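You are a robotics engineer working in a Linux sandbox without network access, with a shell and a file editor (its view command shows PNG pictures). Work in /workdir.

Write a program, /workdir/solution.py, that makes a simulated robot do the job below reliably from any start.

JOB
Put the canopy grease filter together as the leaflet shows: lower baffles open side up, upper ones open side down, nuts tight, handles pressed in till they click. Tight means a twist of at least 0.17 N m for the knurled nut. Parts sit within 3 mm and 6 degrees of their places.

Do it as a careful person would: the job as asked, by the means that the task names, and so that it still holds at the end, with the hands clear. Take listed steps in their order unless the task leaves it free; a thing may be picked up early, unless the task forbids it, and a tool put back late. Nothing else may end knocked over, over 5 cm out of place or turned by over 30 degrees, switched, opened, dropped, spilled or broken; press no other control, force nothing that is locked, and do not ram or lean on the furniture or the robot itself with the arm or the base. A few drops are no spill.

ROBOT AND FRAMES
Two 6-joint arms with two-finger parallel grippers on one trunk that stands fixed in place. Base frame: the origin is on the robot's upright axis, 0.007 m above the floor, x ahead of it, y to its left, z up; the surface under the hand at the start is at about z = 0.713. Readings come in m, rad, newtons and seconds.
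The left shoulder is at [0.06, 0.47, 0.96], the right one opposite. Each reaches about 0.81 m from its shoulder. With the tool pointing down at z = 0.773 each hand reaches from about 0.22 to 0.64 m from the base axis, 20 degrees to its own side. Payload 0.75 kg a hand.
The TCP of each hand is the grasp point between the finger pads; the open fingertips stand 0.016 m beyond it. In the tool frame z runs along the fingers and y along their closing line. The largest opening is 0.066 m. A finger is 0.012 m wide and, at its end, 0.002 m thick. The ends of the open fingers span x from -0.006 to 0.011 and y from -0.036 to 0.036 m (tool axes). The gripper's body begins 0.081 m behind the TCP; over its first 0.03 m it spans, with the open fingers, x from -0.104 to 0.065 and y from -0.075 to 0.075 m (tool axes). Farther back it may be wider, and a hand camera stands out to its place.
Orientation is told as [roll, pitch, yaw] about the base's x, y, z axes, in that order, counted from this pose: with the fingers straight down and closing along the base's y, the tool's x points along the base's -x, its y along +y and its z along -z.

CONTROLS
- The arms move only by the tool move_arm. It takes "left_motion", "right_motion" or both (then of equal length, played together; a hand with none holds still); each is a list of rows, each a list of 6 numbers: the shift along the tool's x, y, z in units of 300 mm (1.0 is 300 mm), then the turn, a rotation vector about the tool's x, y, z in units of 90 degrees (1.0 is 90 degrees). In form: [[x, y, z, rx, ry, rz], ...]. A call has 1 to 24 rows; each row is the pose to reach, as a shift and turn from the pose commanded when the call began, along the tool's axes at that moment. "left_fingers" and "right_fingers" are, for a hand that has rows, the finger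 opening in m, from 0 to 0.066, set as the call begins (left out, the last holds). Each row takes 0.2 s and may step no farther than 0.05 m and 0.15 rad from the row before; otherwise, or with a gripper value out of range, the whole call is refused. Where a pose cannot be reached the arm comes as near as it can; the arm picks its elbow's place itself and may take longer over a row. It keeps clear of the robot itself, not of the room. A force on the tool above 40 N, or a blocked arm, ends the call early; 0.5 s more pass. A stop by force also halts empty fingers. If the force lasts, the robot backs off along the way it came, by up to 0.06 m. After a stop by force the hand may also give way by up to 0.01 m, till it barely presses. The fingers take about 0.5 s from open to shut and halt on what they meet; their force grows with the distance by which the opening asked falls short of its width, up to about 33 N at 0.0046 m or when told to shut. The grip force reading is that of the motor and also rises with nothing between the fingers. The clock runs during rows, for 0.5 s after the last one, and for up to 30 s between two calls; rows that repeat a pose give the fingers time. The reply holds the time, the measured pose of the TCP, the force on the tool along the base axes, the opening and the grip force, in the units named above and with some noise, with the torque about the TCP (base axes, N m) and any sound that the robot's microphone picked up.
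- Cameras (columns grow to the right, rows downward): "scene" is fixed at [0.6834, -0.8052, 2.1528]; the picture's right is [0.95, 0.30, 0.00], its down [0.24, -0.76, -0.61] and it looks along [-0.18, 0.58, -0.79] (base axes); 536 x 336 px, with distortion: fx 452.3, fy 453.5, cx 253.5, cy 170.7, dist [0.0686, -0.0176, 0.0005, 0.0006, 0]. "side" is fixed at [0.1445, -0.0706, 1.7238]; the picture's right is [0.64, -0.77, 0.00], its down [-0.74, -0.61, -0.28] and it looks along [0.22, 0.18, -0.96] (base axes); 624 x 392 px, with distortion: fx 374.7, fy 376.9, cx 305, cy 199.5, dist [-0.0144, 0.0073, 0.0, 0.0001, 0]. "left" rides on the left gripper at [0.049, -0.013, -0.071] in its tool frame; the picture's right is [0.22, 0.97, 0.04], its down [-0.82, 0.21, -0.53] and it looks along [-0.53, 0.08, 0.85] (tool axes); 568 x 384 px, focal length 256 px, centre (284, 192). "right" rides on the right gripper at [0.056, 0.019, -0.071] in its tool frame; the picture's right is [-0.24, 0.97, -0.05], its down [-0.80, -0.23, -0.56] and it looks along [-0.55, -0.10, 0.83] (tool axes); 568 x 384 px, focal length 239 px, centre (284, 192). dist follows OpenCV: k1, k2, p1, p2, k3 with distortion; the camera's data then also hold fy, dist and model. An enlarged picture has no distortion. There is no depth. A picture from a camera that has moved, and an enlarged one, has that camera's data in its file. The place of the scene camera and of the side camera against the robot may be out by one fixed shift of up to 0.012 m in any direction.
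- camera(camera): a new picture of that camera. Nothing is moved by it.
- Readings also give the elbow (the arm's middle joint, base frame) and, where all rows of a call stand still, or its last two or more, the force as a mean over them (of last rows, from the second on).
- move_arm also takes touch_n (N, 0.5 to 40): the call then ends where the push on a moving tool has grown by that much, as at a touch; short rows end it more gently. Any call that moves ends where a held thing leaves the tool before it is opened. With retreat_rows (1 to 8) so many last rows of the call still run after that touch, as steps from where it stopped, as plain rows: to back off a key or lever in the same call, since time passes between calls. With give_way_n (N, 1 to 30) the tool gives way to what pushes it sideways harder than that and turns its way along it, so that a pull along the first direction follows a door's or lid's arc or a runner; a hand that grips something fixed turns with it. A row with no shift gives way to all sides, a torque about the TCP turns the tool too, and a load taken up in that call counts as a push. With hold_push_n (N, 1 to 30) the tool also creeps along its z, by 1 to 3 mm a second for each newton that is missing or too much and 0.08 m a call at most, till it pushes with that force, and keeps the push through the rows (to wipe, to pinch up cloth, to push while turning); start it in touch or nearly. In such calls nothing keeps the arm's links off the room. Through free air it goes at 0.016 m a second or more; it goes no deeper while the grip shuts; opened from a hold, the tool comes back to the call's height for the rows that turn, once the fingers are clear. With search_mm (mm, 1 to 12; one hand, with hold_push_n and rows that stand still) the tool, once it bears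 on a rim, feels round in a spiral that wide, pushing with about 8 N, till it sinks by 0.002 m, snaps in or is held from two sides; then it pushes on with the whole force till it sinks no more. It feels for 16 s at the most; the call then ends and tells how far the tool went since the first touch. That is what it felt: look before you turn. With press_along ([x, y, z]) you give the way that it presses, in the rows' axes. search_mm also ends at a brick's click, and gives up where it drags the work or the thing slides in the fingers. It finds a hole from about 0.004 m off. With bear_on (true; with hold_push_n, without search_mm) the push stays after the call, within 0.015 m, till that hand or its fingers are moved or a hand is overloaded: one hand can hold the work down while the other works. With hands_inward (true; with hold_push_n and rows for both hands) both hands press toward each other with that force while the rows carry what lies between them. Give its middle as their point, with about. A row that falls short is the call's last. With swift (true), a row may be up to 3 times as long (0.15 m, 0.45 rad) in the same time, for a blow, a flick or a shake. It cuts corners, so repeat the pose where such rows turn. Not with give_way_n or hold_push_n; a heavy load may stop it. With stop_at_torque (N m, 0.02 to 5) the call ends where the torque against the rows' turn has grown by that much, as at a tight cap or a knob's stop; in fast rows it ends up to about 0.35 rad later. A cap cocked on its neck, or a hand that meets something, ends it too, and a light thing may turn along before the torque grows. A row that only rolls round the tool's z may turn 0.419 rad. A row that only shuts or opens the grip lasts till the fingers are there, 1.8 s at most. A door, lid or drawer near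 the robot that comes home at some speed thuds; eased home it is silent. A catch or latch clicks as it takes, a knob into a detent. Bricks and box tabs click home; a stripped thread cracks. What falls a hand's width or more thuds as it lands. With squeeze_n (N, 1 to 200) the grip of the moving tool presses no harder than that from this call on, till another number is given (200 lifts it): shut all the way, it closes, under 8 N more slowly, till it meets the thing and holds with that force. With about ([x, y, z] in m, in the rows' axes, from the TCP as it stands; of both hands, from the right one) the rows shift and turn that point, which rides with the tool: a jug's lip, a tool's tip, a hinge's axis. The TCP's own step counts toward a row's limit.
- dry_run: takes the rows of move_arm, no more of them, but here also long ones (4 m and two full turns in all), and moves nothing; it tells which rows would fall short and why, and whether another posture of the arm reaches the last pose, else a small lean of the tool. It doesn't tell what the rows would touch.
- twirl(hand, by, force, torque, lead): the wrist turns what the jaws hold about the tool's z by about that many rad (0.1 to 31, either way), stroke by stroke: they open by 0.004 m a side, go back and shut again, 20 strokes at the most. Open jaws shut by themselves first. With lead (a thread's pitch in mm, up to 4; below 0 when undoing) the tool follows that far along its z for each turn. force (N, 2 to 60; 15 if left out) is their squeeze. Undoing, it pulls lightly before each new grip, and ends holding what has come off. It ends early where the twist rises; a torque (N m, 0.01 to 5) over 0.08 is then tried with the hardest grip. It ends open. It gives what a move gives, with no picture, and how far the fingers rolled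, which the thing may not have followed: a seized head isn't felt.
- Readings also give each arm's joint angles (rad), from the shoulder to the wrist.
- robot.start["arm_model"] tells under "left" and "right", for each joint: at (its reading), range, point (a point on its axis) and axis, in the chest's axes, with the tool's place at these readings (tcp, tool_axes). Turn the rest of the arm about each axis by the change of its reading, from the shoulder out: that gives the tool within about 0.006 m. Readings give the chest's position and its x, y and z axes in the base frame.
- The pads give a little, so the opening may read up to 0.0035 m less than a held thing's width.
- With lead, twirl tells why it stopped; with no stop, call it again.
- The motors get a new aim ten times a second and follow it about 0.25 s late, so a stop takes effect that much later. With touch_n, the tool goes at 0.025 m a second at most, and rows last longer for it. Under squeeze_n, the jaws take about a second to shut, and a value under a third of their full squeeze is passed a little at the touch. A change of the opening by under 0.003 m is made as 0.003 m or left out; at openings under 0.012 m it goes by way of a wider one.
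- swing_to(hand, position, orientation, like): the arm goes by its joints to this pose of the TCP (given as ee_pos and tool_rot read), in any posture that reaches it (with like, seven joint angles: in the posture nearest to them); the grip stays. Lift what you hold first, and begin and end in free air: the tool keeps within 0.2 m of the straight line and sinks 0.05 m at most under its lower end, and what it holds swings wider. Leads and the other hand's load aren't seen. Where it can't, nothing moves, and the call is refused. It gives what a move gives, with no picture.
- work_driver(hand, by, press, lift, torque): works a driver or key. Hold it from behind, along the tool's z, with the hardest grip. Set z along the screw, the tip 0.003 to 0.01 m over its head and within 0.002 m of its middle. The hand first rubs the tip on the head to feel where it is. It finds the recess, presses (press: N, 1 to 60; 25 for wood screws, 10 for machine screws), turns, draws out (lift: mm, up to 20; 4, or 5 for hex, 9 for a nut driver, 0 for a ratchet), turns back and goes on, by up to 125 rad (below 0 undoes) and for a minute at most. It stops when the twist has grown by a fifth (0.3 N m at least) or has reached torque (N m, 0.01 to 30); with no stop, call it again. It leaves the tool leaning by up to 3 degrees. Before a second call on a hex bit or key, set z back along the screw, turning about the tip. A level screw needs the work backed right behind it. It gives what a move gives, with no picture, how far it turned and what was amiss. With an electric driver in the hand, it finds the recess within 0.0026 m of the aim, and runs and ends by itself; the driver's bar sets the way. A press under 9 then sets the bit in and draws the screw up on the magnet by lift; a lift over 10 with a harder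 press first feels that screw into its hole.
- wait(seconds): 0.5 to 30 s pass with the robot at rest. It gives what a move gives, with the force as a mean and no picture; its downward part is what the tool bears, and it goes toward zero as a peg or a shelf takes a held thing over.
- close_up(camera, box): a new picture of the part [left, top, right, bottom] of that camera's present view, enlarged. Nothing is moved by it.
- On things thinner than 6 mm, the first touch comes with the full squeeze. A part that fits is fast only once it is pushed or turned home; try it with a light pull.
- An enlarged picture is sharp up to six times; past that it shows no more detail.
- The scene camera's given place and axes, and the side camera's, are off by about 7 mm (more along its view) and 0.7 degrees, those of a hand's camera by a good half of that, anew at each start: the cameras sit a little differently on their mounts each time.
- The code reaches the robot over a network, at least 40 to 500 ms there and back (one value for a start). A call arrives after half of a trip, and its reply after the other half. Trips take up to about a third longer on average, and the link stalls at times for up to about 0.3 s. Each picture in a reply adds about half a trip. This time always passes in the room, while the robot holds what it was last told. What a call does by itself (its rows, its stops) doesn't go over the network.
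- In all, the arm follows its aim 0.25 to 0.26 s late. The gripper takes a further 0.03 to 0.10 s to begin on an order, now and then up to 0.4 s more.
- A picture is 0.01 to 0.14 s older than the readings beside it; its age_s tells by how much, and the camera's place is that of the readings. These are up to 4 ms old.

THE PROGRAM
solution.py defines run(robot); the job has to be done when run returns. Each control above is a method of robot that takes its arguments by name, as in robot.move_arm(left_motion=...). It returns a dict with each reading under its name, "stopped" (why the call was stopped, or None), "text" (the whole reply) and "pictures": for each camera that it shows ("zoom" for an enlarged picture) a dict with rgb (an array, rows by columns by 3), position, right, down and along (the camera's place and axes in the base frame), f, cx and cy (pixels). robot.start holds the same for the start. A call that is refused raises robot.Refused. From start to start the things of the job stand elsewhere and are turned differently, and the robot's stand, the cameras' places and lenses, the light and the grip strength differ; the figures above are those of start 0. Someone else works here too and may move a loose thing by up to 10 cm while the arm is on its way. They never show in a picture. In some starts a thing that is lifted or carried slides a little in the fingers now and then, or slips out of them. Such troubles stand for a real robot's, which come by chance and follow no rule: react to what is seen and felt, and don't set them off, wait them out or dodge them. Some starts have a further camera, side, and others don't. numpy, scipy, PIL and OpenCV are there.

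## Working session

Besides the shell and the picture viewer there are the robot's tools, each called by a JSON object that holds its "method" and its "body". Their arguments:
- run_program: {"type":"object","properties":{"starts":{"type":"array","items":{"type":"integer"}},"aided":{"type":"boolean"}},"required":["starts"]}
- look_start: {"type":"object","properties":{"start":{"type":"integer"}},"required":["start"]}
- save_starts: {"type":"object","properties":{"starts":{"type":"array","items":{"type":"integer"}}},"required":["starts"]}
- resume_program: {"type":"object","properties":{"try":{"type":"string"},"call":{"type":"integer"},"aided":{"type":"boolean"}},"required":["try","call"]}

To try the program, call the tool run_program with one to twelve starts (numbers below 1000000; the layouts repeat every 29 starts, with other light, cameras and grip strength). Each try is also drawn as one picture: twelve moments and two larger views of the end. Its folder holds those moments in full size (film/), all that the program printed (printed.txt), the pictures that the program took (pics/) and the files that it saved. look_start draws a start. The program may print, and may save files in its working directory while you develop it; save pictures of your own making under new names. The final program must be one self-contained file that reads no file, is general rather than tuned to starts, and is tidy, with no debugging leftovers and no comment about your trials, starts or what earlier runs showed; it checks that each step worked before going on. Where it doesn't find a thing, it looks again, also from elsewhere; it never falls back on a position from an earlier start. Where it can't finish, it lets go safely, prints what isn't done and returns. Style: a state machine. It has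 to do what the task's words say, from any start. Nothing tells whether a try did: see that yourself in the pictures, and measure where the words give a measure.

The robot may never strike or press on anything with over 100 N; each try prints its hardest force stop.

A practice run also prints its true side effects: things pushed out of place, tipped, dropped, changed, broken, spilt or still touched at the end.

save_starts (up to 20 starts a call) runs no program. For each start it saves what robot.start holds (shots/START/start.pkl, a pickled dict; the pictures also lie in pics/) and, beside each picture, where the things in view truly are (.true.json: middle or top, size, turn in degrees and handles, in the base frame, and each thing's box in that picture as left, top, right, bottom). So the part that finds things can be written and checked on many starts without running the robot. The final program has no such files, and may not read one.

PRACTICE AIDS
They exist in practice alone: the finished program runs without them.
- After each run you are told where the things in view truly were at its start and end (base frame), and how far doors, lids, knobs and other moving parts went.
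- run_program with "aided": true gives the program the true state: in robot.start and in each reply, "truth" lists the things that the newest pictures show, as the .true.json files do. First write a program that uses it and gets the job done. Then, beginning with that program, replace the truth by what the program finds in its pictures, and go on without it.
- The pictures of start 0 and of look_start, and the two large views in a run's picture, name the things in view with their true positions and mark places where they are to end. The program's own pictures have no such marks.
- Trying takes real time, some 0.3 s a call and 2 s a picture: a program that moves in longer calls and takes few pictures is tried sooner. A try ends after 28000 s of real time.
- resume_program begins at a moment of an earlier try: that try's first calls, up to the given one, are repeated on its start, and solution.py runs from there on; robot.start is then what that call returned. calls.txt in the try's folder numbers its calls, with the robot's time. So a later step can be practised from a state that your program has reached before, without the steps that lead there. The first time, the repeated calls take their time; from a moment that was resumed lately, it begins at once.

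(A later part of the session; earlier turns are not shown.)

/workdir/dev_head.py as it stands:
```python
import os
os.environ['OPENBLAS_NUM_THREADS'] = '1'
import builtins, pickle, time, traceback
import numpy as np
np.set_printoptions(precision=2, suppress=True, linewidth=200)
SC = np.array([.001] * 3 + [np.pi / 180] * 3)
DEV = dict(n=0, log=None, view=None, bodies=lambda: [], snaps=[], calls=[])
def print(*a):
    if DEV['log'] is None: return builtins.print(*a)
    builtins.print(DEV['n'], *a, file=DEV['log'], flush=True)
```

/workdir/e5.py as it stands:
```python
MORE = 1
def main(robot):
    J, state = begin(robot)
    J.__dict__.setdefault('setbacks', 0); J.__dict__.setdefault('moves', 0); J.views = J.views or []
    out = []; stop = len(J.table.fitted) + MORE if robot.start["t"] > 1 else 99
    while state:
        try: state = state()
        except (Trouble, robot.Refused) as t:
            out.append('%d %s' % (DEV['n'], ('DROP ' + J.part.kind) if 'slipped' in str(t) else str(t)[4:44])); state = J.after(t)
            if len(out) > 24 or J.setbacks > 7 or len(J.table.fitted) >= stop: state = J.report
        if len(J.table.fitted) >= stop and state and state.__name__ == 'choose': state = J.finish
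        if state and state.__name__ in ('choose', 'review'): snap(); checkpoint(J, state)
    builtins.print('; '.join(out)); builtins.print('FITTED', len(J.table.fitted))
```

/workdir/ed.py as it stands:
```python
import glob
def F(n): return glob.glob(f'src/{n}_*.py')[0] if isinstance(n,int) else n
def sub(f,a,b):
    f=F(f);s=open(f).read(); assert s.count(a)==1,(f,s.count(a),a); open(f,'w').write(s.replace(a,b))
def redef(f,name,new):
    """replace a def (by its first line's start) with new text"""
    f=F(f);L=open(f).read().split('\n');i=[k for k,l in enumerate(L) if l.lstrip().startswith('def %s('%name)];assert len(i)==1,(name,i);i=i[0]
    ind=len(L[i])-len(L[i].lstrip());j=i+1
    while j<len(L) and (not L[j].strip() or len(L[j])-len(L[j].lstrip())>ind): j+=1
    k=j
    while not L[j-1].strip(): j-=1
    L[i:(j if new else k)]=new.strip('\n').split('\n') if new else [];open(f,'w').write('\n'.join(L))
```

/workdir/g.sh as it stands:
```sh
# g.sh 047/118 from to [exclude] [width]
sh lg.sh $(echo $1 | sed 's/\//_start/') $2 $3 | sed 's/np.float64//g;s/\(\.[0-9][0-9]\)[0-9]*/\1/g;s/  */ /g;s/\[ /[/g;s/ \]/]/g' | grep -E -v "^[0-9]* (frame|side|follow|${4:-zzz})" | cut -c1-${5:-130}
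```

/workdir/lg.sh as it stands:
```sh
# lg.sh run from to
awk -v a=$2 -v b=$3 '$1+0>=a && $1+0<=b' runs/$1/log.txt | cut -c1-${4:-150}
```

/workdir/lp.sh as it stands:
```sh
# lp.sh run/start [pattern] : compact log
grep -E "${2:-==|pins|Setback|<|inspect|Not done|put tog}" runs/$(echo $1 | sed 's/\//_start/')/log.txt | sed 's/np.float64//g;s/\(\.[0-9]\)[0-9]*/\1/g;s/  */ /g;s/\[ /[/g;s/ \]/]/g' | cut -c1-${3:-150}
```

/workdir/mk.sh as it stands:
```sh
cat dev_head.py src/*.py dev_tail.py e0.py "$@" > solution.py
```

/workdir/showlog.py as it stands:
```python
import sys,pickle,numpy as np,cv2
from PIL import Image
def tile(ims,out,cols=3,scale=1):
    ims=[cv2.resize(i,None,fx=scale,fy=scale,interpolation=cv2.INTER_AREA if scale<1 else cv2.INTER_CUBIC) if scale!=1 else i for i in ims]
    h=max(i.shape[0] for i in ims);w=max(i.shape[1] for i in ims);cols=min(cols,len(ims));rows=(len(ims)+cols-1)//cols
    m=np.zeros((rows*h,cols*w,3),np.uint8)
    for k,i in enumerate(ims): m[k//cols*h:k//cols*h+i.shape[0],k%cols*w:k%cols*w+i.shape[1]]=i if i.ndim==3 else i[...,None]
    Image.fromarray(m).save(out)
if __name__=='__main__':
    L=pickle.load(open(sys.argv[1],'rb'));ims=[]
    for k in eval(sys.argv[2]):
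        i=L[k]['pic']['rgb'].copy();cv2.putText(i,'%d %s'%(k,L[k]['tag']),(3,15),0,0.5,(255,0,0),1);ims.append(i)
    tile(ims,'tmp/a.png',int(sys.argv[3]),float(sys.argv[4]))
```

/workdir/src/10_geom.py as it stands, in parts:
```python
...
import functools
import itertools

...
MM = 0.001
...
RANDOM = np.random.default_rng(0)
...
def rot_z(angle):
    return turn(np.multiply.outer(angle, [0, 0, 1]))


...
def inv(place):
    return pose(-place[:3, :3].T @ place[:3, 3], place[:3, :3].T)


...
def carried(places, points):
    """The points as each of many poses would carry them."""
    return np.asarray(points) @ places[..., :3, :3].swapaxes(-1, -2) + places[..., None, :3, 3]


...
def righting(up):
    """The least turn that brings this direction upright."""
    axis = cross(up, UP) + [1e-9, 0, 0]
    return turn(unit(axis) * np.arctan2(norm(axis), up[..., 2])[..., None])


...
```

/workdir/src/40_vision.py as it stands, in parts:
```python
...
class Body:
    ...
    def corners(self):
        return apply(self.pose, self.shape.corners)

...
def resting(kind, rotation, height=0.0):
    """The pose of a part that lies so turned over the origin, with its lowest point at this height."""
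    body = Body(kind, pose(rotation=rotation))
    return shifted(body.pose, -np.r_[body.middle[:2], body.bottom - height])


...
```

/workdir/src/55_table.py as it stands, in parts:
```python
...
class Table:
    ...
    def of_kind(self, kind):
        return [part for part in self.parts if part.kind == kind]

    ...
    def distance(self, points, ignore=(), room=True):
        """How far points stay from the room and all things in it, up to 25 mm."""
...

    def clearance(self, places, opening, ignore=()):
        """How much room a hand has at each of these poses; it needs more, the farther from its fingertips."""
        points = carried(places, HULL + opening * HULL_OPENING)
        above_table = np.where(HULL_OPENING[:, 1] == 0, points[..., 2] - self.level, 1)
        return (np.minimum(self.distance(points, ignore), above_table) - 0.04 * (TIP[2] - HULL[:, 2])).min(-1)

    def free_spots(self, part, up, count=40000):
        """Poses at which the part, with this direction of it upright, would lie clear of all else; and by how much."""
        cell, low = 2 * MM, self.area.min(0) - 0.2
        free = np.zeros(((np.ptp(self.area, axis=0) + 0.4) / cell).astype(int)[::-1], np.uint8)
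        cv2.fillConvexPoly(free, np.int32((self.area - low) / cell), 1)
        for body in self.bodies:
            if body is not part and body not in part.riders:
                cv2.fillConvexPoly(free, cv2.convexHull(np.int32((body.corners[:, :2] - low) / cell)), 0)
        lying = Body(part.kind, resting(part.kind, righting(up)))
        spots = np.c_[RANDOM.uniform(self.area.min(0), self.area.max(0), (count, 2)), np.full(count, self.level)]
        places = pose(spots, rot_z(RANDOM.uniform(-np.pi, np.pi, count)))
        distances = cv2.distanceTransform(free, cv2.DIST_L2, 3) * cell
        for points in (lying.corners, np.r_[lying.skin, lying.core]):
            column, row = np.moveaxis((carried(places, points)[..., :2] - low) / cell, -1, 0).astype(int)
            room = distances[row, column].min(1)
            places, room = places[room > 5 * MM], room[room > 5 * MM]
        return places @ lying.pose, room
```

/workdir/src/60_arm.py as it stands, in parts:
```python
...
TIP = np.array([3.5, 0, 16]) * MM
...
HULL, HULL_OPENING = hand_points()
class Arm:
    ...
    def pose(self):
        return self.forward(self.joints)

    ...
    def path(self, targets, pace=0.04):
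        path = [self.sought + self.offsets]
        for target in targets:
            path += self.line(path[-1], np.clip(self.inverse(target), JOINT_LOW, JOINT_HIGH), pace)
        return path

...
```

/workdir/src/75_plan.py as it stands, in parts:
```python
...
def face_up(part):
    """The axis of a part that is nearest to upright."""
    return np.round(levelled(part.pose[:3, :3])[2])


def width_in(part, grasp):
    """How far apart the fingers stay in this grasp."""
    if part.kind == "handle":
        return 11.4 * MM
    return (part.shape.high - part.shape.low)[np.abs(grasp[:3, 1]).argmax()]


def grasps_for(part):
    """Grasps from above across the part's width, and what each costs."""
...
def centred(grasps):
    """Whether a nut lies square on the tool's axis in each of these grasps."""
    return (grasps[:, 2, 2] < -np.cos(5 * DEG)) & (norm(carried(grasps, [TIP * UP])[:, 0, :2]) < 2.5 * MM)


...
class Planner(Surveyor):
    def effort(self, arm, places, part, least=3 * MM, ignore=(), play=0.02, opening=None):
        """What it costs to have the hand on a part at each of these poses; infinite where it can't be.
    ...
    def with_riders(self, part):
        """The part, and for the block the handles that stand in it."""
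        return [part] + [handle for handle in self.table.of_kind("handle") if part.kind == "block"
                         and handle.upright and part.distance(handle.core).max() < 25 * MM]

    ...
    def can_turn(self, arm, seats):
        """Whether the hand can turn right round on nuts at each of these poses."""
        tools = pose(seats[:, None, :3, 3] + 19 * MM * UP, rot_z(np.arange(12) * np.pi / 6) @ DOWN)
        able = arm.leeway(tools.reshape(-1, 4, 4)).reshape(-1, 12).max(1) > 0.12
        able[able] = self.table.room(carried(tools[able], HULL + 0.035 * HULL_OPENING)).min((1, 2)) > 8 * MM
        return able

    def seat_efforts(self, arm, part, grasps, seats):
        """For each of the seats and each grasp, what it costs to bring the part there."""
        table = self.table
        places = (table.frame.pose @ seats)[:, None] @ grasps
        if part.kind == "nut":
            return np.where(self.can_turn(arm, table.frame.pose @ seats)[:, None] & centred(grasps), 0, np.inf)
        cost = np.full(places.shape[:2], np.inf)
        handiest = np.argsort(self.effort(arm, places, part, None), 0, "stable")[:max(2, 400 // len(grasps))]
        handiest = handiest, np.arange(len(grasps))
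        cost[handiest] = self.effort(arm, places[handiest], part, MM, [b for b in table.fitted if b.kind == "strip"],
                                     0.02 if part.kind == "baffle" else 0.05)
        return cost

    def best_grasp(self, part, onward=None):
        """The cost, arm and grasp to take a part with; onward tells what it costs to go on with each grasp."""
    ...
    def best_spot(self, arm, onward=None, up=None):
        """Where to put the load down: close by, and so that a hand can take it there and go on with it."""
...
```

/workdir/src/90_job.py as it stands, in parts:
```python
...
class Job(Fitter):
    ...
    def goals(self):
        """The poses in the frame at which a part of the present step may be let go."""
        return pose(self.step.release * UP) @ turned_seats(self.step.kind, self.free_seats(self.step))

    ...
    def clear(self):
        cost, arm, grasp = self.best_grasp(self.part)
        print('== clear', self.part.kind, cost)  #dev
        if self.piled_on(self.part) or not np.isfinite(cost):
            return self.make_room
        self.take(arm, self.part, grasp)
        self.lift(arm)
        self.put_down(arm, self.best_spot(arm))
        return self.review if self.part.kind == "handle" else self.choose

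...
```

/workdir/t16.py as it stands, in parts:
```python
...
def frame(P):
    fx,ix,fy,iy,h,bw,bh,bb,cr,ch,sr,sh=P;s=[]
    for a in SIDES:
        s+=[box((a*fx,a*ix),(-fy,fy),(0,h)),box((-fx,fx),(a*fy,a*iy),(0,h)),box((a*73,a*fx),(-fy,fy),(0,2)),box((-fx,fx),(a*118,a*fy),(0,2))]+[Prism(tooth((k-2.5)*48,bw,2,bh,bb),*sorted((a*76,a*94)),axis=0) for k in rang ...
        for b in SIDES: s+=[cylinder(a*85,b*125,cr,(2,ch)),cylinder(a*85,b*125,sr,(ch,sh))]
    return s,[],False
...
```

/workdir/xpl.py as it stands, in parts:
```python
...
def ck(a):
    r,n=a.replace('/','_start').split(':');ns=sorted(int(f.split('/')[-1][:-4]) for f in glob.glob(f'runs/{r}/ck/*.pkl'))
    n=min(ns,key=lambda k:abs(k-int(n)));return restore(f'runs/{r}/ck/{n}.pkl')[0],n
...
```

```bash
cd /workdir; cat src/85_fit.py
```

```text
# ---------------------------------------------------------------------------
# Fitting one part into the frame.
# ---------------------------------------------------------------------------

FULL_ROLL = 2.8
THREAD_PITCH = 1 * MM
TIGHT = 0.17
SLIGHT_DOUBT = spread([0.6, 0.6, 0.4], [0.1, 0.1, 0.25])
TO_AND_FRO = np.array([np.sin(k * 8 * np.pi / 23) * rot_z(k * np.pi / 23)[:, 0] for k in range(1, 24)])


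class Fitter(Handler):
    def sees_frame(self, view, guide=None, doubt=spread([2.5, 2.5, 0.7], [0.2, 0.2, 0.9])):
        """Finds where the assembly stands as seen from this view, and most exactly the guide in it; tells if it shows."""
        table, before = self.table, self.table.frame.pose
        unknown = Unknown(table.assembly, doubt)
        share, count = locate([view], table.assembly, unknown, table.parts, 500)
        fine = Unknown(table.assembly, spread(0.5, [0.1, 0.1, 0.2]))
        fit([view], [guide or table.frame], [fine], table.bodies, (2, 1, 0.7))
        print('frame', round(share, 2), count, unknown.total / SC, fine.total / SC, np.array(agreement([view], [guide or table.frame], table.bodies)))  #dev
        if share > 0.36 and count > 60:
            return True
        table.set_frame(before)
        return False

    def check_frame(self, view, **options):
        if not self.sees_frame(view, **options):
            raise Trouble("the frame is not where it was")

    def look_round(self, points, views, count, arms=None):
        """Adds views of these points from other sides, and makes all agree on where the assembly stands."""
        frame, relative = self.table.frame, []
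        for k in range(count):
            if k == len(views):
                views.append(self.look_at(points, arms=arms, heights=(0.1, 0.16), earlier=views))
            self.table.set_frame(frame.pose)
            self.check_frame(views[k])
            relative.append(inv(frame.pose) @ views[k].pose)
        self.table.set_frame(frame.pose)
        for view, place in zip(views, relative):
            view.pose = frame.pose @ place
        return views

    def lies_in_seat(self, part, seat, step, views):
        """Finds how a part lies that should be in this seat; tells whether it is."""
        part.pose = self.table.frame.pose @ seat
        twist = [0.5, 0.5, 0.1] if part.kind == "nut" else [2, 0.7, 0.2]
        unknown = Unknown(part, spread([0.8, 0.5, 2], twist, part.pose[:3, :3]))
        share, _ = locate(views, [part], unknown, self.table.bodies, 500)
        print('inspect', part.kind, round(share, 2), _, self.misfit(part, seat).ravel() / MM, round(part.pose[2, 1] / DEG, 1))  #dev
        return share > (0.5 if part.kind == "handle" else 0.36) and self.has_entered(part, seat, step)

    def has_entered(self, part, seat, step):
        misfit = self.misfit(part, seat)
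        return norm(misfit[:, :2]).max() < 3 * MM and misfit[:, 2].max() < step.allowance and part.pose[2, 2] * seat[2, 2] > 0.98

    def misfit(self, part, seat):
        """For each end of a part, how far it is from its seat, along the frame's axes."""
        ends = np.outer(SIDES, [part.shape.high[0] * (part.kind != "nut"), 0, 0])
        return apply(inv(self.table.frame.pose) @ part.pose, ends) - apply(seat, ends)

    def look_past(self, arm, place, targets):
        """Goes to the pose nearest to this one from which the load hides none of one of these groups of points."""
        shifts = grid((-0.13, -0.13), (0.13, 0.13), 0, 0.015)
        lens = copy.copy(arm.lens)
        lens.pose, lens.free = place @ arm.mount, arm.unmasked(arm.lens, arm.opening)
        back = arm.grasp @ inv(place)
        points = targets - shifts[:, None, None]
        seen = lens.shows(lens.project(points), 25)
        seen &= ~arm.load.shape.hides(apply(back, points.reshape(-1, 3)), apply(back, lens.pose[:3, 3])).reshape(seen.shape)
        cost = (20 * (1 - seen.mean(2)) + 30 * norm(points - lens.pose[:3, 3]).mean(2)).min(1) + 20 * norm(shifts)
        cost += self.effort(arm, pose(shifts) @ place, arm.load, 8 * MM)
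        cost[self.table.room(apply(inv(back), arm.load.shape.corners) + shifts[:, None]).min(1) < 10 * MM] = np.inf
        self.travel(arm, shifted(place, shifts[cost.argmin()] * np.isfinite(cost.min())))
        DEV['tag'] = 'past'  #dev
        return arm.look()

    def line_up(self, arm, **options):
        """Finds the load and the assembly in one picture."""
        DEV['tag'] = 'over'  #dev
        view = arm.look()
        self.check_load(arm, view)
        self.check_frame(view, **options)

    def height_over(self, arm, seat):
        """Looks how far over the seat the higher end of the load is."""
        print('lower', DEV['settle'], self.misfit(arm.load, seat).ravel() / MM, arm.push)  #dev
        DEV['tag'] = 'in'  #dev
        self.check_load(arm, arm.look())
        print('   in', self.misfit(arm.load, seat).ravel() / MM)  #dev
        return self.misfit(arm.load, seat)[:, 2].max()

    def lay_baffle(self, arm, seat, step):
        """Dips one end of the baffle between its guides, slides it to the wall and lowers the other."""
        part, frame = arm.load, self.table.frame
        half, low = part.shape.high[0], step.entry / 4
        slope = (step.entry + 7 * MM - low) / (2 * half)
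        stages = [(5, step.entry + 5 * MM, slope), (5, low, slope), (-2, low, slope), (-3.5, low, 0), (0, step.release, 0)]
        ways = []
        for end in SIDES:
            hinge = pose([end * half, 0, apply(seat, part.shape.corners)[:, 2].min()])
            ways.append([hinge @ pose([-end * back * MM, 0, height], rot_y(end * tilt)) @ inv(hinge) @ seat
                         for back, height, tilt in stages])
        first, *rest = min(ways, key=lambda way: self.effort(arm, frame.pose @ way[2:3] @ arm.grasp, part, 0)[0])
        self.travel(arm, frame.pose @ raised(first, 8 * MM) @ arm.grasp)
        for _ in range(4):
            self.line_up(arm)
            arm.move(frame.pose @ first @ arm.grasp, pace=0.006, rest=1)
            arm.settle(frame.pose @ first @ arm.grasp, (1.5, 1.5), apply(inv(arm.pose), part.core[[0, -1]]))
            arm.move(*frame.pose @ rest @ arm.grasp, pace=0.003, rest=1)
            if self.height_over(arm, seat) < step.release + 5 * MM:
                return
            arm.move(raised(arm.pose, step.entry), frame.pose @ raised(first, 8 * MM) @ arm.grasp, pace=0.008, rest=1)
        raise Trouble("the baffle does not go in")

    def stir(self, arm, touch, radius):
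        """Bears down lightly at this pose and goes to and fro in all directions."""
        arm.move(*arm.dipped(pose(radius * TO_AND_FRO) @ touch, 5 * MM), rest=1)

    def find_holes(self, arm, seat, step):
        """Bears down lightly and, if need be, stirs; tells whether both ends have gone on."""
        touch = self.table.frame.pose @ raised(seat, step.entry - MM) @ arm.grasp
        arm.touch_down(touch, 5 * MM)
        for radius in (0, 2 * MM, 3.2 * MM):
            if radius:
                self.stir(arm, touch, radius)
            if self.height_over(arm, seat) < step.entry - 2.5 * MM:
                return True
            if np.ptp(self.misfit(arm.load, seat)[:, 2]) > 10 * MM:
                break
        return False

    def sink(self, arm, seat, step):
        """Takes the load down the studs, and works it over the ledge where their threads end."""
        frame, ledge = self.table.frame, THREAD_END * MM - seat[2, 3]
        arm.move(frame.pose @ raised(seat, ledge - 2 * MM) @ arm.grasp, pace=0.004, rest=1)
        for radius in (2 * MM, 3 * MM, 2.5 * MM):
            self.stir(arm, frame.pose @ raised(seat, ledge - 2 * MM) @ arm.grasp, radius)
            if self.height_over(arm, seat) < ledge - 2.5 * MM:
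                break
        for height in np.arange(step.release, ledge - 8 * MM, 7 * MM)[::-1]:
            arm.move(frame.pose @ raised(seat, height) @ arm.grasp, pace=0.004, rest=1)
            print('sink', self.misfit(arm.load, seat).ravel() / MM, arm.push)  #dev
            if self.misfit(arm.load, seat)[:, 2].mean() > height + 5 * MM or arm.push > BEARING:
                break
        arm.move(arm.pose)

    def thread_on(self, arm, seat, step):
        """Lowers a comb or strip over its two studs."""
        frame, part = self.table.frame, arm.load
        studs = np.array([[(end * STUD_Y + x, y, step.entry / MM) for x in (-12, 12) for y in (-12, 0, 12)] for end in SIDES]) * MM
        for _ in range(4):
            self.table.set_frame(frame.pose)
            above = frame.pose @ raised(seat, step.entry + 16 * MM) @ arm.grasp
            self.check_frame(self.look_past(arm, above, apply(frame.pose @ seat, studs)))
            arm.move(*self.route(arm, frame.pose @ raised(seat, step.entry + 12 * MM) @ arm.grasp), rest=1)
            self.line_up(arm, doubt=SLIGHT_DOUBT)
            if self.find_holes(arm, seat, step):
                return self.sink(arm, seat, step)
            arm.rise(step.entry + 10 * MM - self.misfit(part, seat)[:, 2].min())
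            if arm.leeway(frame.pose @ raised(seat, step.release) @ arm.grasp) < 0:
                break
        raise Trouble(f"the {part.kind} does not go on")

    def find_pins(self, arm, seat, strip):
        """Finds the held handle from its own hand's picture and the idle hand's, which shows pins and holes."""
        table, handle = self.table, arm.load
        fingers = Body("fingers", arm.pose, finger_shape(arm.opening, FINGER))
        DEV['tag'] = 'pins'  #dev
        own = arm.look()
        seen = self.sees_frame(own, strip)
        field = np.array(list(itertools.product((-70, 0, 70), (-40, 0, 40), (-20, 45)))) * MM
        side = self.watch(self.other(arm), apply(table.frame.pose @ seat, field))
        share, _ = locate([side], table.assembly, Unknown(side, spread(6, 0.5), handle.middle), [handle, fingers])
        print('  side', round(share, 2), _)  #dev
        if share < 0.4 and not seen:
            raise Trouble("the frame is not where it was")
        if share < 0.4:
            return self.check_load(arm, own)
        fit([side], [strip], [Unknown(side, spread(0.5, 0.1), handle.middle)], [*table.bodies, fingers], (2, 1, 0.7))
        results = []
        for scale in (0.25, 1, 2):
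            handle.pose = arm.pose @ inv(arm.grasp)
            unknown = Unknown(handle, scale ** 2 * spread([2.5, 0.8, 2.5], [6, 6, 1.5], arm.pose[:3, :3]), arm.tip)
            results.append((locate([own, side], [handle], unknown, [strip, fingers], 3000, 3)[0], handle.pose))
            if results[-1][0] > 0.78 - 0.1 * scale:
                break
        share, place = max(results, key=lambda result: result[0])
        if share < 0.4:
            return self.check_load(arm, own)
        print('  pins', np.array([r[0] for r in results]), step_between(np.eye(4), arm.grasp @ inv(arm.pose) @ place) / SC, (apply(inv(table.frame.pose @ seat) @ place, np.array([[-35, 0, -6.6], [35, 0, -6.6]]) * MM) / MM - [[-35, 0, 0], [35, 0, 0]]).ravel())  #dev
        handle.pose, arm.grasp = place, inv(place) @ arm.pose

    def set_handle(self, arm, seat, step):
        """Sets the pins down on the strip, corrected each time by what they missed their holes by, till they go in."""
        frame, fitted, handle = self.table.frame, self.table.fitted, arm.load
        strip = min((body for body in fitted if body.kind == "strip"), key=lambda body: norm((fitted[body] - seat)[:3, 3]))
        self.travel(arm, frame.pose @ raised(seat, step.entry + 12 * MM) @ arm.grasp)
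        self.find_pins(arm, seat, strip)
        drift = np.zeros(6)
        for attempt in range(9):
            scatter = attempt * RANDOM.normal(size=6) * [0.1 * MM, 0.1 * MM, 0, 0, 0, 0.1 * DEG]
            touch = frame.pose @ stepped(raised(seat, step.entry), scatter - drift) @ arm.grasp
            if arm.leeway(touch) < 0:
                break
            arm.touch_down(touch, 5 * MM)
            self.find_pins(arm, seat, strip)
            misfit = self.misfit(handle, seat)
            if np.clip(step.entry - misfit[:, 2].max() + 0.3 * MM, 0, 2.5 * MM) > max(norm(misfit[:, :2]).max(), 0.7 * MM):
                return
            drift += np.clip(step_between(seat, inv(frame.pose) @ handle.pose), -0.03, 0.03) * [0.5, 0.5, 0, 0, 0, 0.5]
            drift[:2] = np.clip(drift[:2], -2.5 * MM, 2.5 * MM)
        raise Trouble("the handle's pins don't find their holes")

    def start_nut(self, arm, seat, step):
        """Sets the nut on its stud, turns it, and tries with a light pull whether the thread has taken."""
        frame, nut = self.table.frame, arm.load

        def over(height):
            tool = pose(apply(frame.pose, seat[:3, 3]), DOWN)
            tool = tool @ pose(rotation=rot_z(-FULL_ROLL - arm.inverse(tool)[5]))
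            return shifted(tool, height * UP - tool[:3, :3] @ inv(arm.grasp)[:3, 3])

        self.travel(arm, over(step.entry + 24 * MM))
        for _ in range(4):
            DEV['tag'] = 'over'  #dev
            self.check_frame(arm.look())
            view = arm.look(apply(frame.pose, seat[:3, 3]) + 20 * MM * UP, 2.0)
            self.check_load(arm, view)
            self.check_frame(view, doubt=spread(0.4, 0.1))
            if not centred(arm.grasp[None])[0]:
                raise Rethink("the nut sits askew in the fingers")
            arm.touch_down(over(step.entry), 4.5 * MM)
            print('on', DEV['settle'], self.misfit(nut, seat)[0] / MM, arm.push)  #dev
            arm.roll(2 * FULL_ROLL)
            print('rolled', self.misfit(nut, seat)[0] / MM)  #dev
            at_rest = arm.pose
            arm.move(arm.dipped(at_rest, -8 * MM), pace=0.004, rest=1)
            print('pulled', self.misfit(nut, seat)[0] / MM, arm.push)  #dev
            DEV['tag'] = 'in'  #dev
            view = arm.look(nut.middle, 1.5)
            self.check_load(arm, view)
            self.check_frame(view)
            print('seen', self.misfit(nut, seat)[0] / MM)  #dev
            *aside, height = self.misfit(nut, seat)[0]
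            if norm(aside) < 5 * MM and height < step.allowance:
                return arm.move(at_rest)
            arm.roll(-FULL_ROLL - 0.1 - arm.joints[5])
            arm.move(raised(arm.pose, 10 * MM), over(step.entry + 24 * MM), pace=0.005, rest=1)
        raise Trouble("the nut does not take the thread")

    def regrip_nut(self, arm, nut, seat, aside=0.0):
        """Opens the hand, turns it back and takes the nut again, so far aside of the tool's axis."""
        frame = self.table.frame
        arm.move(raised(arm.pose, MM), rest=1, fingers=34 * MM)
        arm.roll(-FULL_ROLL - arm.joints[5])
        DEV['tag'] = 'nut'  #dev
        view = arm.look(nut.middle, 1.5)
        self.check_frame(view, doubt=spread([1.5, 1.5, 0.4], [0.1, 0.1, 0.7]))
        stud = apply(frame.pose, seat[:3, 3])[:2]
        nut.pose = pose([*stud, nut.pose[2, 3]])
        unknown = Unknown(nut, spread(1.2, 0.1))
        share, _ = locate([view], [nut], unknown, tries=500)
        sight = nut.middle - view.pose[:3, 3]
        nut.pose = shifted(nut.pose, 0.6 * sight * ((stud - nut.pose[:2, 3]) @ sight[:2]) / (sight[:2] @ sight[:2]))
        print('nut', round(share, 2), unknown.total[:3] / MM, self.misfit(nut, seat)[0] / MM)  #dev
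        if share < 0.4:
            raise Trouble("the nut is not on its stud")
        place = pose(nut.pose[:3, 3] + (TIP[2] + 4.5 * MM) * UP, levelled(arm.pose[:3, :3])) @ pose([-aside, 0, 0])
        arm.settle(place, (1, 1.2), tries=3)
        arm.move(rest=1, fingers=0)
        if abs(arm.opening - 22 * MM) > 2.5 * MM:
            raise Trouble("the nut is not between the fingers")

    def pull_tight(self, arm, friction):
        """Turns on in small steps; tells whether the twist has risen well past what is asked."""
        twists = []
        while arm.joints[5] < FULL_ROLL + 0.1 and len(twists) < 20:
            arm.roll(0.035)
            twists.append(arm.twist - friction)
            if np.greater(twists, 1.55 * TIGHT).sum() > 1 or np.greater(twists, 1.2 * TIGHT).sum() > 5:
                print('tight', np.array(twists), friction, arm.opening)  #dev
                return True
        print('loose', np.array(twists), friction)  #dev
        return False

    def tighten(self, arm, nut, seat):
        """Runs the nut down stroke by stroke, slowly toward the end, and pulls it tight in the middle of the pads."""
        arm.load, frictions = None, []
        for _ in range(16):
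            self.regrip_nut(arm, nut, seat)
            turns_left = self.misfit(nut, seat)[0, 2] / THREAD_PITCH
            arm.roll(0.2)
            frictions.append(arm.twist)
            friction = np.clip(np.median(frictions), 0.05, 0.15)
            if arm.twist > friction + 0.1 or arm.roll(2 * FULL_ROLL - 0.2, 0.4 if turns_left > 1.2 else 0.12, stop_at_torque=0.1):
                self.regrip_nut(arm, nut, seat, 0.8 * TIP[0])
                if self.pull_tight(arm, friction):
                    loosen_test(self, arm, nut, seat, friction)  #dev
                    if min(turns_left, self.misfit(nut, seat)[0, 2] / THREAD_PITCH) > 3:
                        raise Trouble("the nut binds before it is down")
                    return
            else:
                nut.pose = raised(nut.pose, -0.8 * THREAD_PITCH)
        raise Trouble("the nut does not come tight")

    def press(self, arm):
        """Presses down harder and harder till something snaps in; tells whether it did."""
        start = place = arm.pose
        while not arm.load.clicked:
            if arm.push > 33 or start[2, 3] - place[2, 3] > 40 * MM:
                arm.move(start, pace=0.006)
                return False
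            place = shifted(place, (start - arm.pose)[:3, 3] * [0.7, 0.7, 0] - 2.5 * MM * UP)
            arm.move(place, pace=0.002, rest=1)
            st(arm, arm.load.clicked)  #dev
        arm.move(raised(start, -MM), pace=0.006)
        return True

    def click_in(self, arm, seat, step):
        for _ in range(3):
            if self.press(arm):
                return
            self.lift(arm)
            self.set_handle(arm, seat, step)
        raise Trouble("the handle does not click")
```

```bash
cd /workdir; sed -i 's/^import itertools$/import itertools\nimport re/' src/10_geom.py; sh mk.sh e5.py; cat xpl.py; cat sv.py | head -60; python xpl.py 047/127:64; ls runs | tail -15; df -h /workdir | tail -1; du -sh runs
```

```text
from xck import *
def ck(a):
    r,n=a.replace('/','_start').split(':');ns=sorted(int(f.split('/')[-1][:-4]) for f in glob.glob(f'runs/{r}/ck/*.pkl'))
    n=min(ns,key=lambda k:abs(k-int(n)));return restore(f'runs/{r}/ck/{n}.pkl')[0],n
def planpic(J,text,s=0.62):
    T=J.table;im=np.full((int(700*s),int(1000*s),3),255,np.uint8)
    px=lambda p:np.int32(np.c_[(0.7-np.asarray(p)[:,1])*1000*s,(0.85-np.asarray(p)[:,0])*1000*s]*8)
    col=dict(frame=(0,0,0),baffle=(0,150,0),comb=(150,0,150),strip=(255,0,0),nut=(200,150,0),handle=(0,0,255),block=(120,120,120))
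    for b in T.bodies:
        if b in T.fitted and b.kind!='nut': continue
        cv2.polylines(im,[cv2.convexHull(px(b.corners))],True,col[b.kind] if b.upright or b.kind!='baffle' else (0,190,220),1 if T.lies_flat(b) else 2,16,3)
    cv2.polylines(im,[px(apply(T.wall,[(-1,0,0),(1,0,0)])),px(apply(T.leaflet,[(-.21,0,0),(.21,0,0)]))],False,(255,128,0),1,16,3)
    cv2.polylines(im,[px(T.area)],True,(220,220,220),1,16,3)
    for a in J.arms: cv2.circle(im,tuple(px([a.shoulder])[0].tolist()),int(594*s*8),(220,220,255),1,16,3)
    cv2.putText(im,text,(3,15),0,0.5,(255,0,255),1);return im
if __name__=='__main__':
    ims=[]
    for a in sys.argv[1:]:
        J,n=ck(a);ims.append(planpic(J,a.split(':')[0]+' %d %s'%(n,J.step.name)))
    tile(ims,'tmp/a.png',2,1)
from xv import *
# sv.py cols scale run:n,n,.. run:a-b[:tag] ... [x]
ims=[]
for a in sys.argv[3:]:
  if a=='x': continue
  r,ns,*tag=a.split(':');r=r.replace('/','_start')
  for s in record(r)['snaps']:
    if any((int(n.split('-')[0])<=s['n']<=int(n.split('-')[-1])) for n in ns.split(',')) and (not tag or s['tag'] in tag[0].split(',')): ims.append(draw(loadview(r,s),[Body(*b) for b in s['bodies']] if 'x' not in sys.argv else [],f"{r[4:]} {s['n']} {s['tag']}"))
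tile(ims[:24],'tmp/a.png',int(sys.argv[1]),float(sys.argv[2]))
044_start8
045_start8
046_start15
047_start116
047_start117
047_start118
047_start119
047_start120
047_start121
047_start122
047_start123
047_start125
047_start126
047_start127
047_start128
/dev/vda        252G  4.9G   77G   6% /
3.2G	runs
```

View /workdir/tmp/a.png

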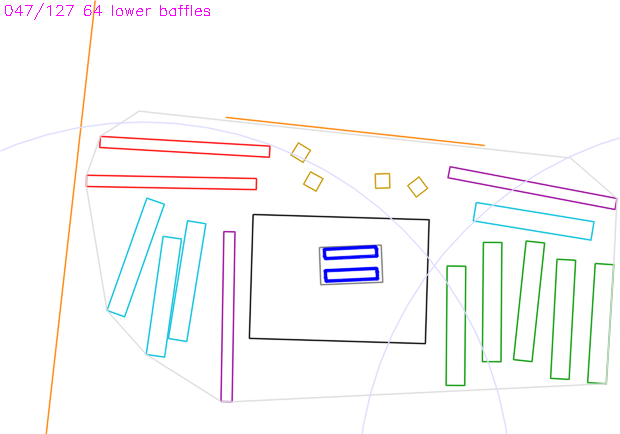

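View /workdir/start0/pics/000_scene.png

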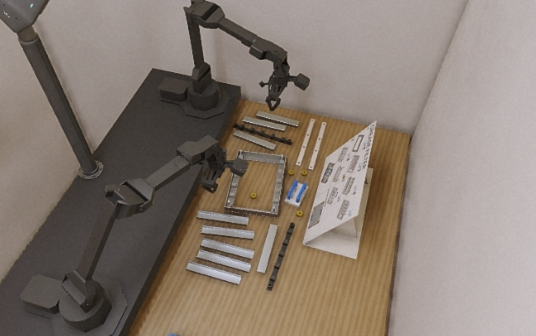

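```bash
cd /workdir; cat xck.py xv.py | head -60; cat > /tmp/a.py <<'E'
import sys; sys.path.insert(0,'.')
from xpl import *
J,n=ck('047/127:64')
T=J.table; part=T.of_kind('block')[0]
t=time.time()
spots,room=T.free_spots(part,face_up(part),200000); print(len(spots),time.time()-t, room.max())
print(np.round(spots[np.argsort(-room)[:8],:2,3],3))
grasps,cost=grasps_for(part); print(len(grasps))
print(J.best_grasp(part)[0],J.best_grasp(part)[1].name,J.best_grasp(part)[2])
for arm in J.arms:
    t=time.time()
    e=J.effort(arm,part.pose@grasps,part)+cost
    ok=np.isfinite(e)
    s=J.effort(arm,spots[np.argsort(-room)[:30],None]@grasps[ok],part)
    print(arm.name,ok.sum(),np.isfinite(s).any(0).sum(),np.sort(s.min(0)+e[ok])[:5],time.time()-t)
E
python /tmp/a.py
```

```text
from xv import *
class Proxy: pass
exec(open('e0.py').read().split('def begin')[0])
def brief(J):
    T=J.table
    print('level',T.level,'frame',T.frame.pose[:3,3],heading(T.frame.pose)/DEG)
    for b in T.parts: print(b.kind,b.middle/MM,round(heading(b.pose)/DEG),b.upright,'reach',[round(norm((b.middle-a.shoulder)[:2]),3) for a in J.arms])
    for a in SIDES:
        for b in SIDES:
            p=apply(T.frame.pose,np.array([a*85,b*125,49])*MM);print('stud',p/MM,[round(norm((p-x.shoulder)[:2]),3) for x in J.arms])
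if __name__=='__main__':
    J,s=restore(sys.argv[1]);brief(J)
import glob,sys
for f in ['dev_head.py']+sorted(glob.glob('src/*.py')): exec(compile(open(f).read(),f,'exec'))
import json
from showlog import tile
def rundir(r): return sorted(glob.glob(f'runs/{r}*' if '_' not in str(r) else f'runs/{r}'))[-1]
import functools
@functools.lru_cache(4)
def record(r):
    R=pickle.load(open(rundir(r)+'/rec.pkl','rb'));fs=sorted(glob.glob(rundir(r)+'/pics/*_zoom.png'),key=lambda f:int(f.split('/')[-1].split('_')[0]))
    ns=[c[0] for c in R['calls'] if c[1]=='close_up'];R['files']=dict(zip(ns,fs[-len(ns):]));return R
def loadview(r,s):
    f=record(r)['files'][s['n']][:-4];p=json.load(open(f+'.json'));p['rgb']=cv2.imread(f+'.png')[...,::-1];v=View(p,s['pose']);v.n=s['n'];v.cam=s['cam']
    v.free=cv2.resize(np.unpackbits(s['free'],1)[:,:v.size[0]//4],tuple(v.size),interpolation=cv2.INTER_NEAREST);return v
def draw(view,bodies,text='',s=1,labels=None):
    im=cv2.resize(view.rgb,None,fx=s,fy=s,interpolation=cv2.INTER_CUBIC)
    fr=cv2.resize(view.free,None,fx=s,fy=s,interpolation=cv2.INTER_NEAREST)
    im[(fr==0)]=np.minimum(im[fr==0].astype(int)+[0,0,40],255)
    for k,b in enumerate(bodies):
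        o=Outline(view,b,bodies,3.0)
        for p,g in zip(o.pixels,o.support()):
            x,y=((p+.5)*s).astype(int);im[y:y+1,x:x+1]=(0,255,0) if g>.5 else (255,0,0)
        if labels and len(o): cv2.putText(im,labels[k],tuple((o.pixels.mean(0)*s).astype(int).tolist()),0,0.4,(0,0,255),1)
    cv2.putText(im,text,(3,15),0,0.5,(255,0,255),1);return im
211 0.1553492546081543 0.015280001
[[0.25 0.25]
 [0.25 0.25]
 [0.26 0.22]
 [0.26 0.21]
 [0.26 0.23]
 [0.26 0.23]
 [0.26 0.22]
 [0.26 0.25]]
84
0.0 left [[-1.    0.    0.    0.  ]
 [ 0.    1.    0.    0.  ]
 [ 0.    0.   -1.    0.02]
 [ 0.    0.    0.    1.  ]]
left 58 25 [2.14 2.14 2.33 2.36 2.38] 0.05570793151855469
right 0 0 [] 0.0004363059997558594
```

```bash
cd /workdir; cat > /tmp/e.py <<'E'
import sys; sys.path.insert(0,'.')
from ed import *
redef(55,'free_spots','''
    def free_spots(self, part, up, count=40000):
        """Poses at which the part, with this direction of it upright, would lie clear of all else; and by how much.
        Where room is scarce it may stick out a little from where the kit was laid out."""
        cell, low = 2 * MM, self.area.min(0) - 0.2
        lying, found = Body(part.kind, resting(part.kind, righting(up))), []
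        for overhang in (0, 0, 0, 10 * MM, 20 * MM, 20 * MM, 30 * MM, 30 * MM):
            free = np.zeros(((np.ptp(self.area, axis=0) + 0.4) / cell).astype(int)[::-1], np.uint8)
            cv2.fillConvexPoly(free, np.int32((self.area - low) / cell), 1)
            cv2.polylines(free, [np.int32((self.area - low) / cell)], True, 1, 1 + int(2 * overhang / cell))
            for body in self.bodies:
                if body is not part and body not in part.riders:
                    cv2.fillConvexPoly(free, cv2.convexHull(np.int32((body.corners[:, :2] - low) / cell)), 0)
            spots = np.c_[RANDOM.uniform(self.area.min(0), self.area.max(0), (count, 2)), np.full(count, self.level)]
            places = pose(spots, rot_z(RANDOM.uniform(-np.pi, np.pi, count)))
            distances = cv2.distanceTransform(free, cv2.DIST_L2, 3) * cell
            for points in (lying.corners, np.r_[lying.skin, lying.core]):
                points = carried(places, points)
                column, row = np.moveaxis((points[..., :2] - low) / cell, -1, 0).astype(int)
                room = np.minimum(distances[row, column], self.room(points)).min(1)
                places, room = places[room > 5 * MM], room[room > 5 * MM]
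            found.append((places @ lying.pose, room))
            if sum(len(room) for _, room in found) > 200:
                break
        return map(np.concatenate, zip(*found))
''')
redef(55,'clearance','''
    def clearance(self, places, opening, ignore=()):
        """How much room a hand has at each of these poses; it needs more, the farther from its fingertips."""
        if len(places) > 1000:
            return np.concatenate([self.clearance(half, opening, ignore) for half in np.array_split(places, 2)])
        points = carried(places, HULL + opening * HULL_OPENING)
        above_table = np.where(HULL_OPENING[:, 1] == 0, points[..., 2] - self.level, 1)
        return (np.minimum(self.distance(points, ignore), above_table) - 0.04 * (TIP[2] - HULL[:, 2])).min(-1)
''')
redef(75,'seat_efforts','''
    def goal_efforts(self, arm, part, grasps, goals, **options):
        """For each goal and each grasp, what it costs to have the part there; only the handiest goals are tried."""
        places = goals[:, None] @ grasps
        handiest = np.argsort(self.effort(arm, places, part, None), 0, "stable")[:max(2, 400 // len(grasps))]
        handiest = handiest, np.arange(len(grasps))
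        cost = np.full(places.shape[:2], np.inf)
        cost[handiest] = self.effort(arm, places[handiest], part, **options)
        return cost

    def seat_efforts(self, arm, part, grasps, seats):
        """The same for seats in the frame."""
        seats = self.table.frame.pose @ seats
        if part.kind == "nut":
            return np.where(self.can_turn(arm, seats)[:, None] & centred(grasps), 0, np.inf)
        return self.goal_efforts(arm, part, grasps, seats, least=MM, play=0.02 if part.kind == "baffle" else 0.05,
                                 ignore=[body for body in self.table.fitted if body.kind == "strip"])

    def aside_efforts(self, arm, part, grasps):
        """For each grasp, what it costs to put the part aside."""
        spots, _ = self.table.free_spots(part, face_up(part))
        return np.min([self.goal_efforts(arm, part, grasps, some).min(0, initial=np.inf) for some in np.array_split(spots[:60], 4)], 0)
''')
sub(90,'''        cost, arm, grasp = self.best_grasp(self.part)
        print('== clear\'''','''        cost, arm, grasp = self.best_grasp(self.part, self.aside_efforts)
        print('== clear\'''')
E
python /tmp/e.py; cat > /tmp/a.py <<'E'
import sys; sys.path.insert(0,'.')
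from xpl import *
J,n=ck('047/127:64')
T=J.table
for kind in ('block','nut','baffle','strip','handle'):
    part=T.of_kind(kind)[0]; t=time.time()
    c,arm,g=J.best_grasp(part,J.aside_efforts); print(kind,c,arm.name,time.time()-t)
    if np.isfinite(c):
        arm.load=part;arm.grasp=g;arm.opening=width_in(part,g); part.riders={r:inv(part.pose)@r.pose for r in J.with_riders(part)[1:]}
        J.best_spot(arm); arm.load=None
E
python /tmp/a.py; sh lp.sh 047/121 | tail -40
```

```text
block 2.5448074316331035 left 0.2080066204071045
spot 204 3.05 [0.57 0.14]
nut 1.1478460314495509 left 0.14604711532592773
spot 600 0.34 [0.56 0.14]
baffle 0.2650857131340465 right 0.2891554832458496
spot 115 0.27 [ 0.5  -0.17]
strip 0.0 left 0.26416015625
spot 214 0.13 [0.56 0.4 ]
handle 0.0 left 0.23487043380737305
spot 600 3.81 [0.27 0.2 ]
183 inspect baffle 0.6 1234 [0.1 -0.1 -0.8 0.1 -0.1 -0.5] -0.2
183 == fetch lower baffles 7.0 right [0.4 -0.2] [0. 0. 4.] [0. 0. -1.]
197 == fetch lower baffles 0.4 left [0.4 -0.] [0. 0. 4.] [0.1 -0. -0.9]
220 inspect baffle 0.6 1290 [0.1 0.9 -1.3 0.0 0.5 -1.6] 1.3
220 == fetch lower baffles 7.0 right [0.4 -0.1] [0. 0. 4.] [0. 0. -1.]
238 == fetch lower baffles 1.2 left [0.4 -0.0] [0. 0. 9.] [-0.1 0. -0.9]
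262 inspect baffle 0.6 1052 [-0.3 -0.1 -1.8 -0.3 -0.2 -1.2] 1.5
262 == fetch lower baffles 7.0 right [0.4 -0.1] [0. 0. 4.] [0. 0. -1.]
279 == fetch lower baffles 0.9 left [0.3 -0.0] [0. 0. 4.] [0. 0. -1.]
302 inspect baffle 0.6 1241 [0.1 1.2 -1.0 0.1 -0.1 -0.9] -2.5
302 == fetch combs 8.1 right [0.5 -0.0] [0. 0. 8.] [-0.4 0. -0.8]
320 == fetch combs 2.0 left [0.3 -0.0] [0. 0. 12.] [0. 0. -1.]
355 inspect comb 0.3 1180 [-0.0 -0.4 -2.7 -0.0 -0.4 -3.8] -2.5
355 == fetch combs 9.0 right [0.6 -0.1] [0. 0. 6.7] [0.4 -0.1 -0.8]
370 == fetch combs 2.0 left [0.3 0.] [0. 0. 12.] [0. 0. -1.]
415 inspect comb 0.7 1302 [-0.7 -0.2 -0.1 -0.5 -0.2 -0.4] -0.1
415 == fetch upper baffles 0.9 left [0.3 0.5] [0. 0. 10.3] [0. 0. 1.]
440 inspect baffle 0.6 574 [0.7 -0.8 6.1 0.6 -0.9 0.0] 0.1
440 Setback: the baffle does not lie in its seat
540 == fetch upper baffles 1.9 left [0.4 0.4] [0. 0. 5.3] [0. 0. 1.]
564 inspect baffle 0.7 538 [-0.6 -0.9 0.6 -0.6 0.3 -0.1] 0.6
564 == fetch upper baffles 0.9 left [0.4 0.4] [0. 0. 10.3] [0. 0. 1.]
585 inspect baffle 0.6 649 [0.8 -0.5 -1.1 0.8 -0.2 -0.4] -3.1
585 == fetch upper baffles 3.0 left [0.5 0.5] [0. 0. 5.3] [-0.3 0. 0.9]
619 Setback: the baffle does not go in
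728 == fetch upper baffles 1.3 left [0.4 0.] [0. 0. 5.3] [0.1 0. 0.9]
760 Setback: the baffle does not go in
863 inspect baffle 0.6 603 [0.5 -0.7 6.0 0.4 -0.3 -0.8] -1.5
863 Setback: the baffle does not lie in its seat
882 == clear baffle 0.0
889 Setback: the baffle is not between the fingers
938 == fetch upper baffles 1.6 left [0.4 -0.0] [0. 0. 5.3] [0.3 0. 0.9]
973 Setback: the baffle does not go in
998 == fetch upper baffles 1.4 left [0.4 0.] [0. 0. 5.3] [-0.1 0. 0.9]
1031 Setback: the baffle does not go in
1067 == fetch upper baffles 1.4 left [0.4 -0.] [0. 0. 5.3] [0.1 0. 0.9]
1106 Setback: the baffle does not go in
1143 == fetch upper baffles 1.2 left [0.4 0.0] [0. 0. 5.3] [0.1 0. 0.9]
1176 Setback: the baffle does not go in
1176 Not done: 2 of the upper baffles, 2 of the clamp strips, 4 of the nuts, 2 of the handles
```

```bash
cd /workdir; sh g.sh 047/121 415 470 | cut -c1-220 | head -70; python sv.py 3 0.9 047/121:415-441
```

```text
415 inspect comb 0.75 1302 [-0.7 -0.2 -0.15 -0.55 -0.2 -0.42] -0.1
415 == fetch upper baffles 0.9 left [0.38 0.53] [0. 0. 10.3] [0. 0. 1.]
418 confirm baffle 0.86 [-0.54 -0.21 -1.3 -0.3 0.09 0.04]
423 take left baffle room 15.8 (2, array([0.78, 1.44])) (0, array([1.89, 0.32])) w 29.4 2.5 [0.56 -0.68 0.14 0.13 -0.11 0.01]
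425 load [0.69 0.82] 157 [3.09 0.16 2.23 2.79 -0.33 -0.08]
428 load [0.78 0.75] 111 [-0.2 -0.53 -0.69 0.26 0.13 0.5]
431 lower (1, array([1.31, 1.61])) [0.3 0.37 2.85 0.29 -0.3 4.4] 5.3
432 load [0.77 0.74] 157 [0.26 0.03 0.02 0.32 -0.17 0.31]
432 in [0.51 0.95 2.87 0.5 -0.86 3.58]
440 inspect baffle 0.64 574 [0.74 -0.83 6.16 0.65 -0.99 0.06] 0.1
440 Setback: the baffle does not lie in its seat
453 review 0.05 5
453 guesses [0.53 0.51 0.54 0.59 0.54]
453 baffle 0.59 | 0.57/0.29
466 review 0.13 10
466 guesses [0.53 0.48 0.45 0.56 0.54]
466 baffle 0.56 | 0.54
```

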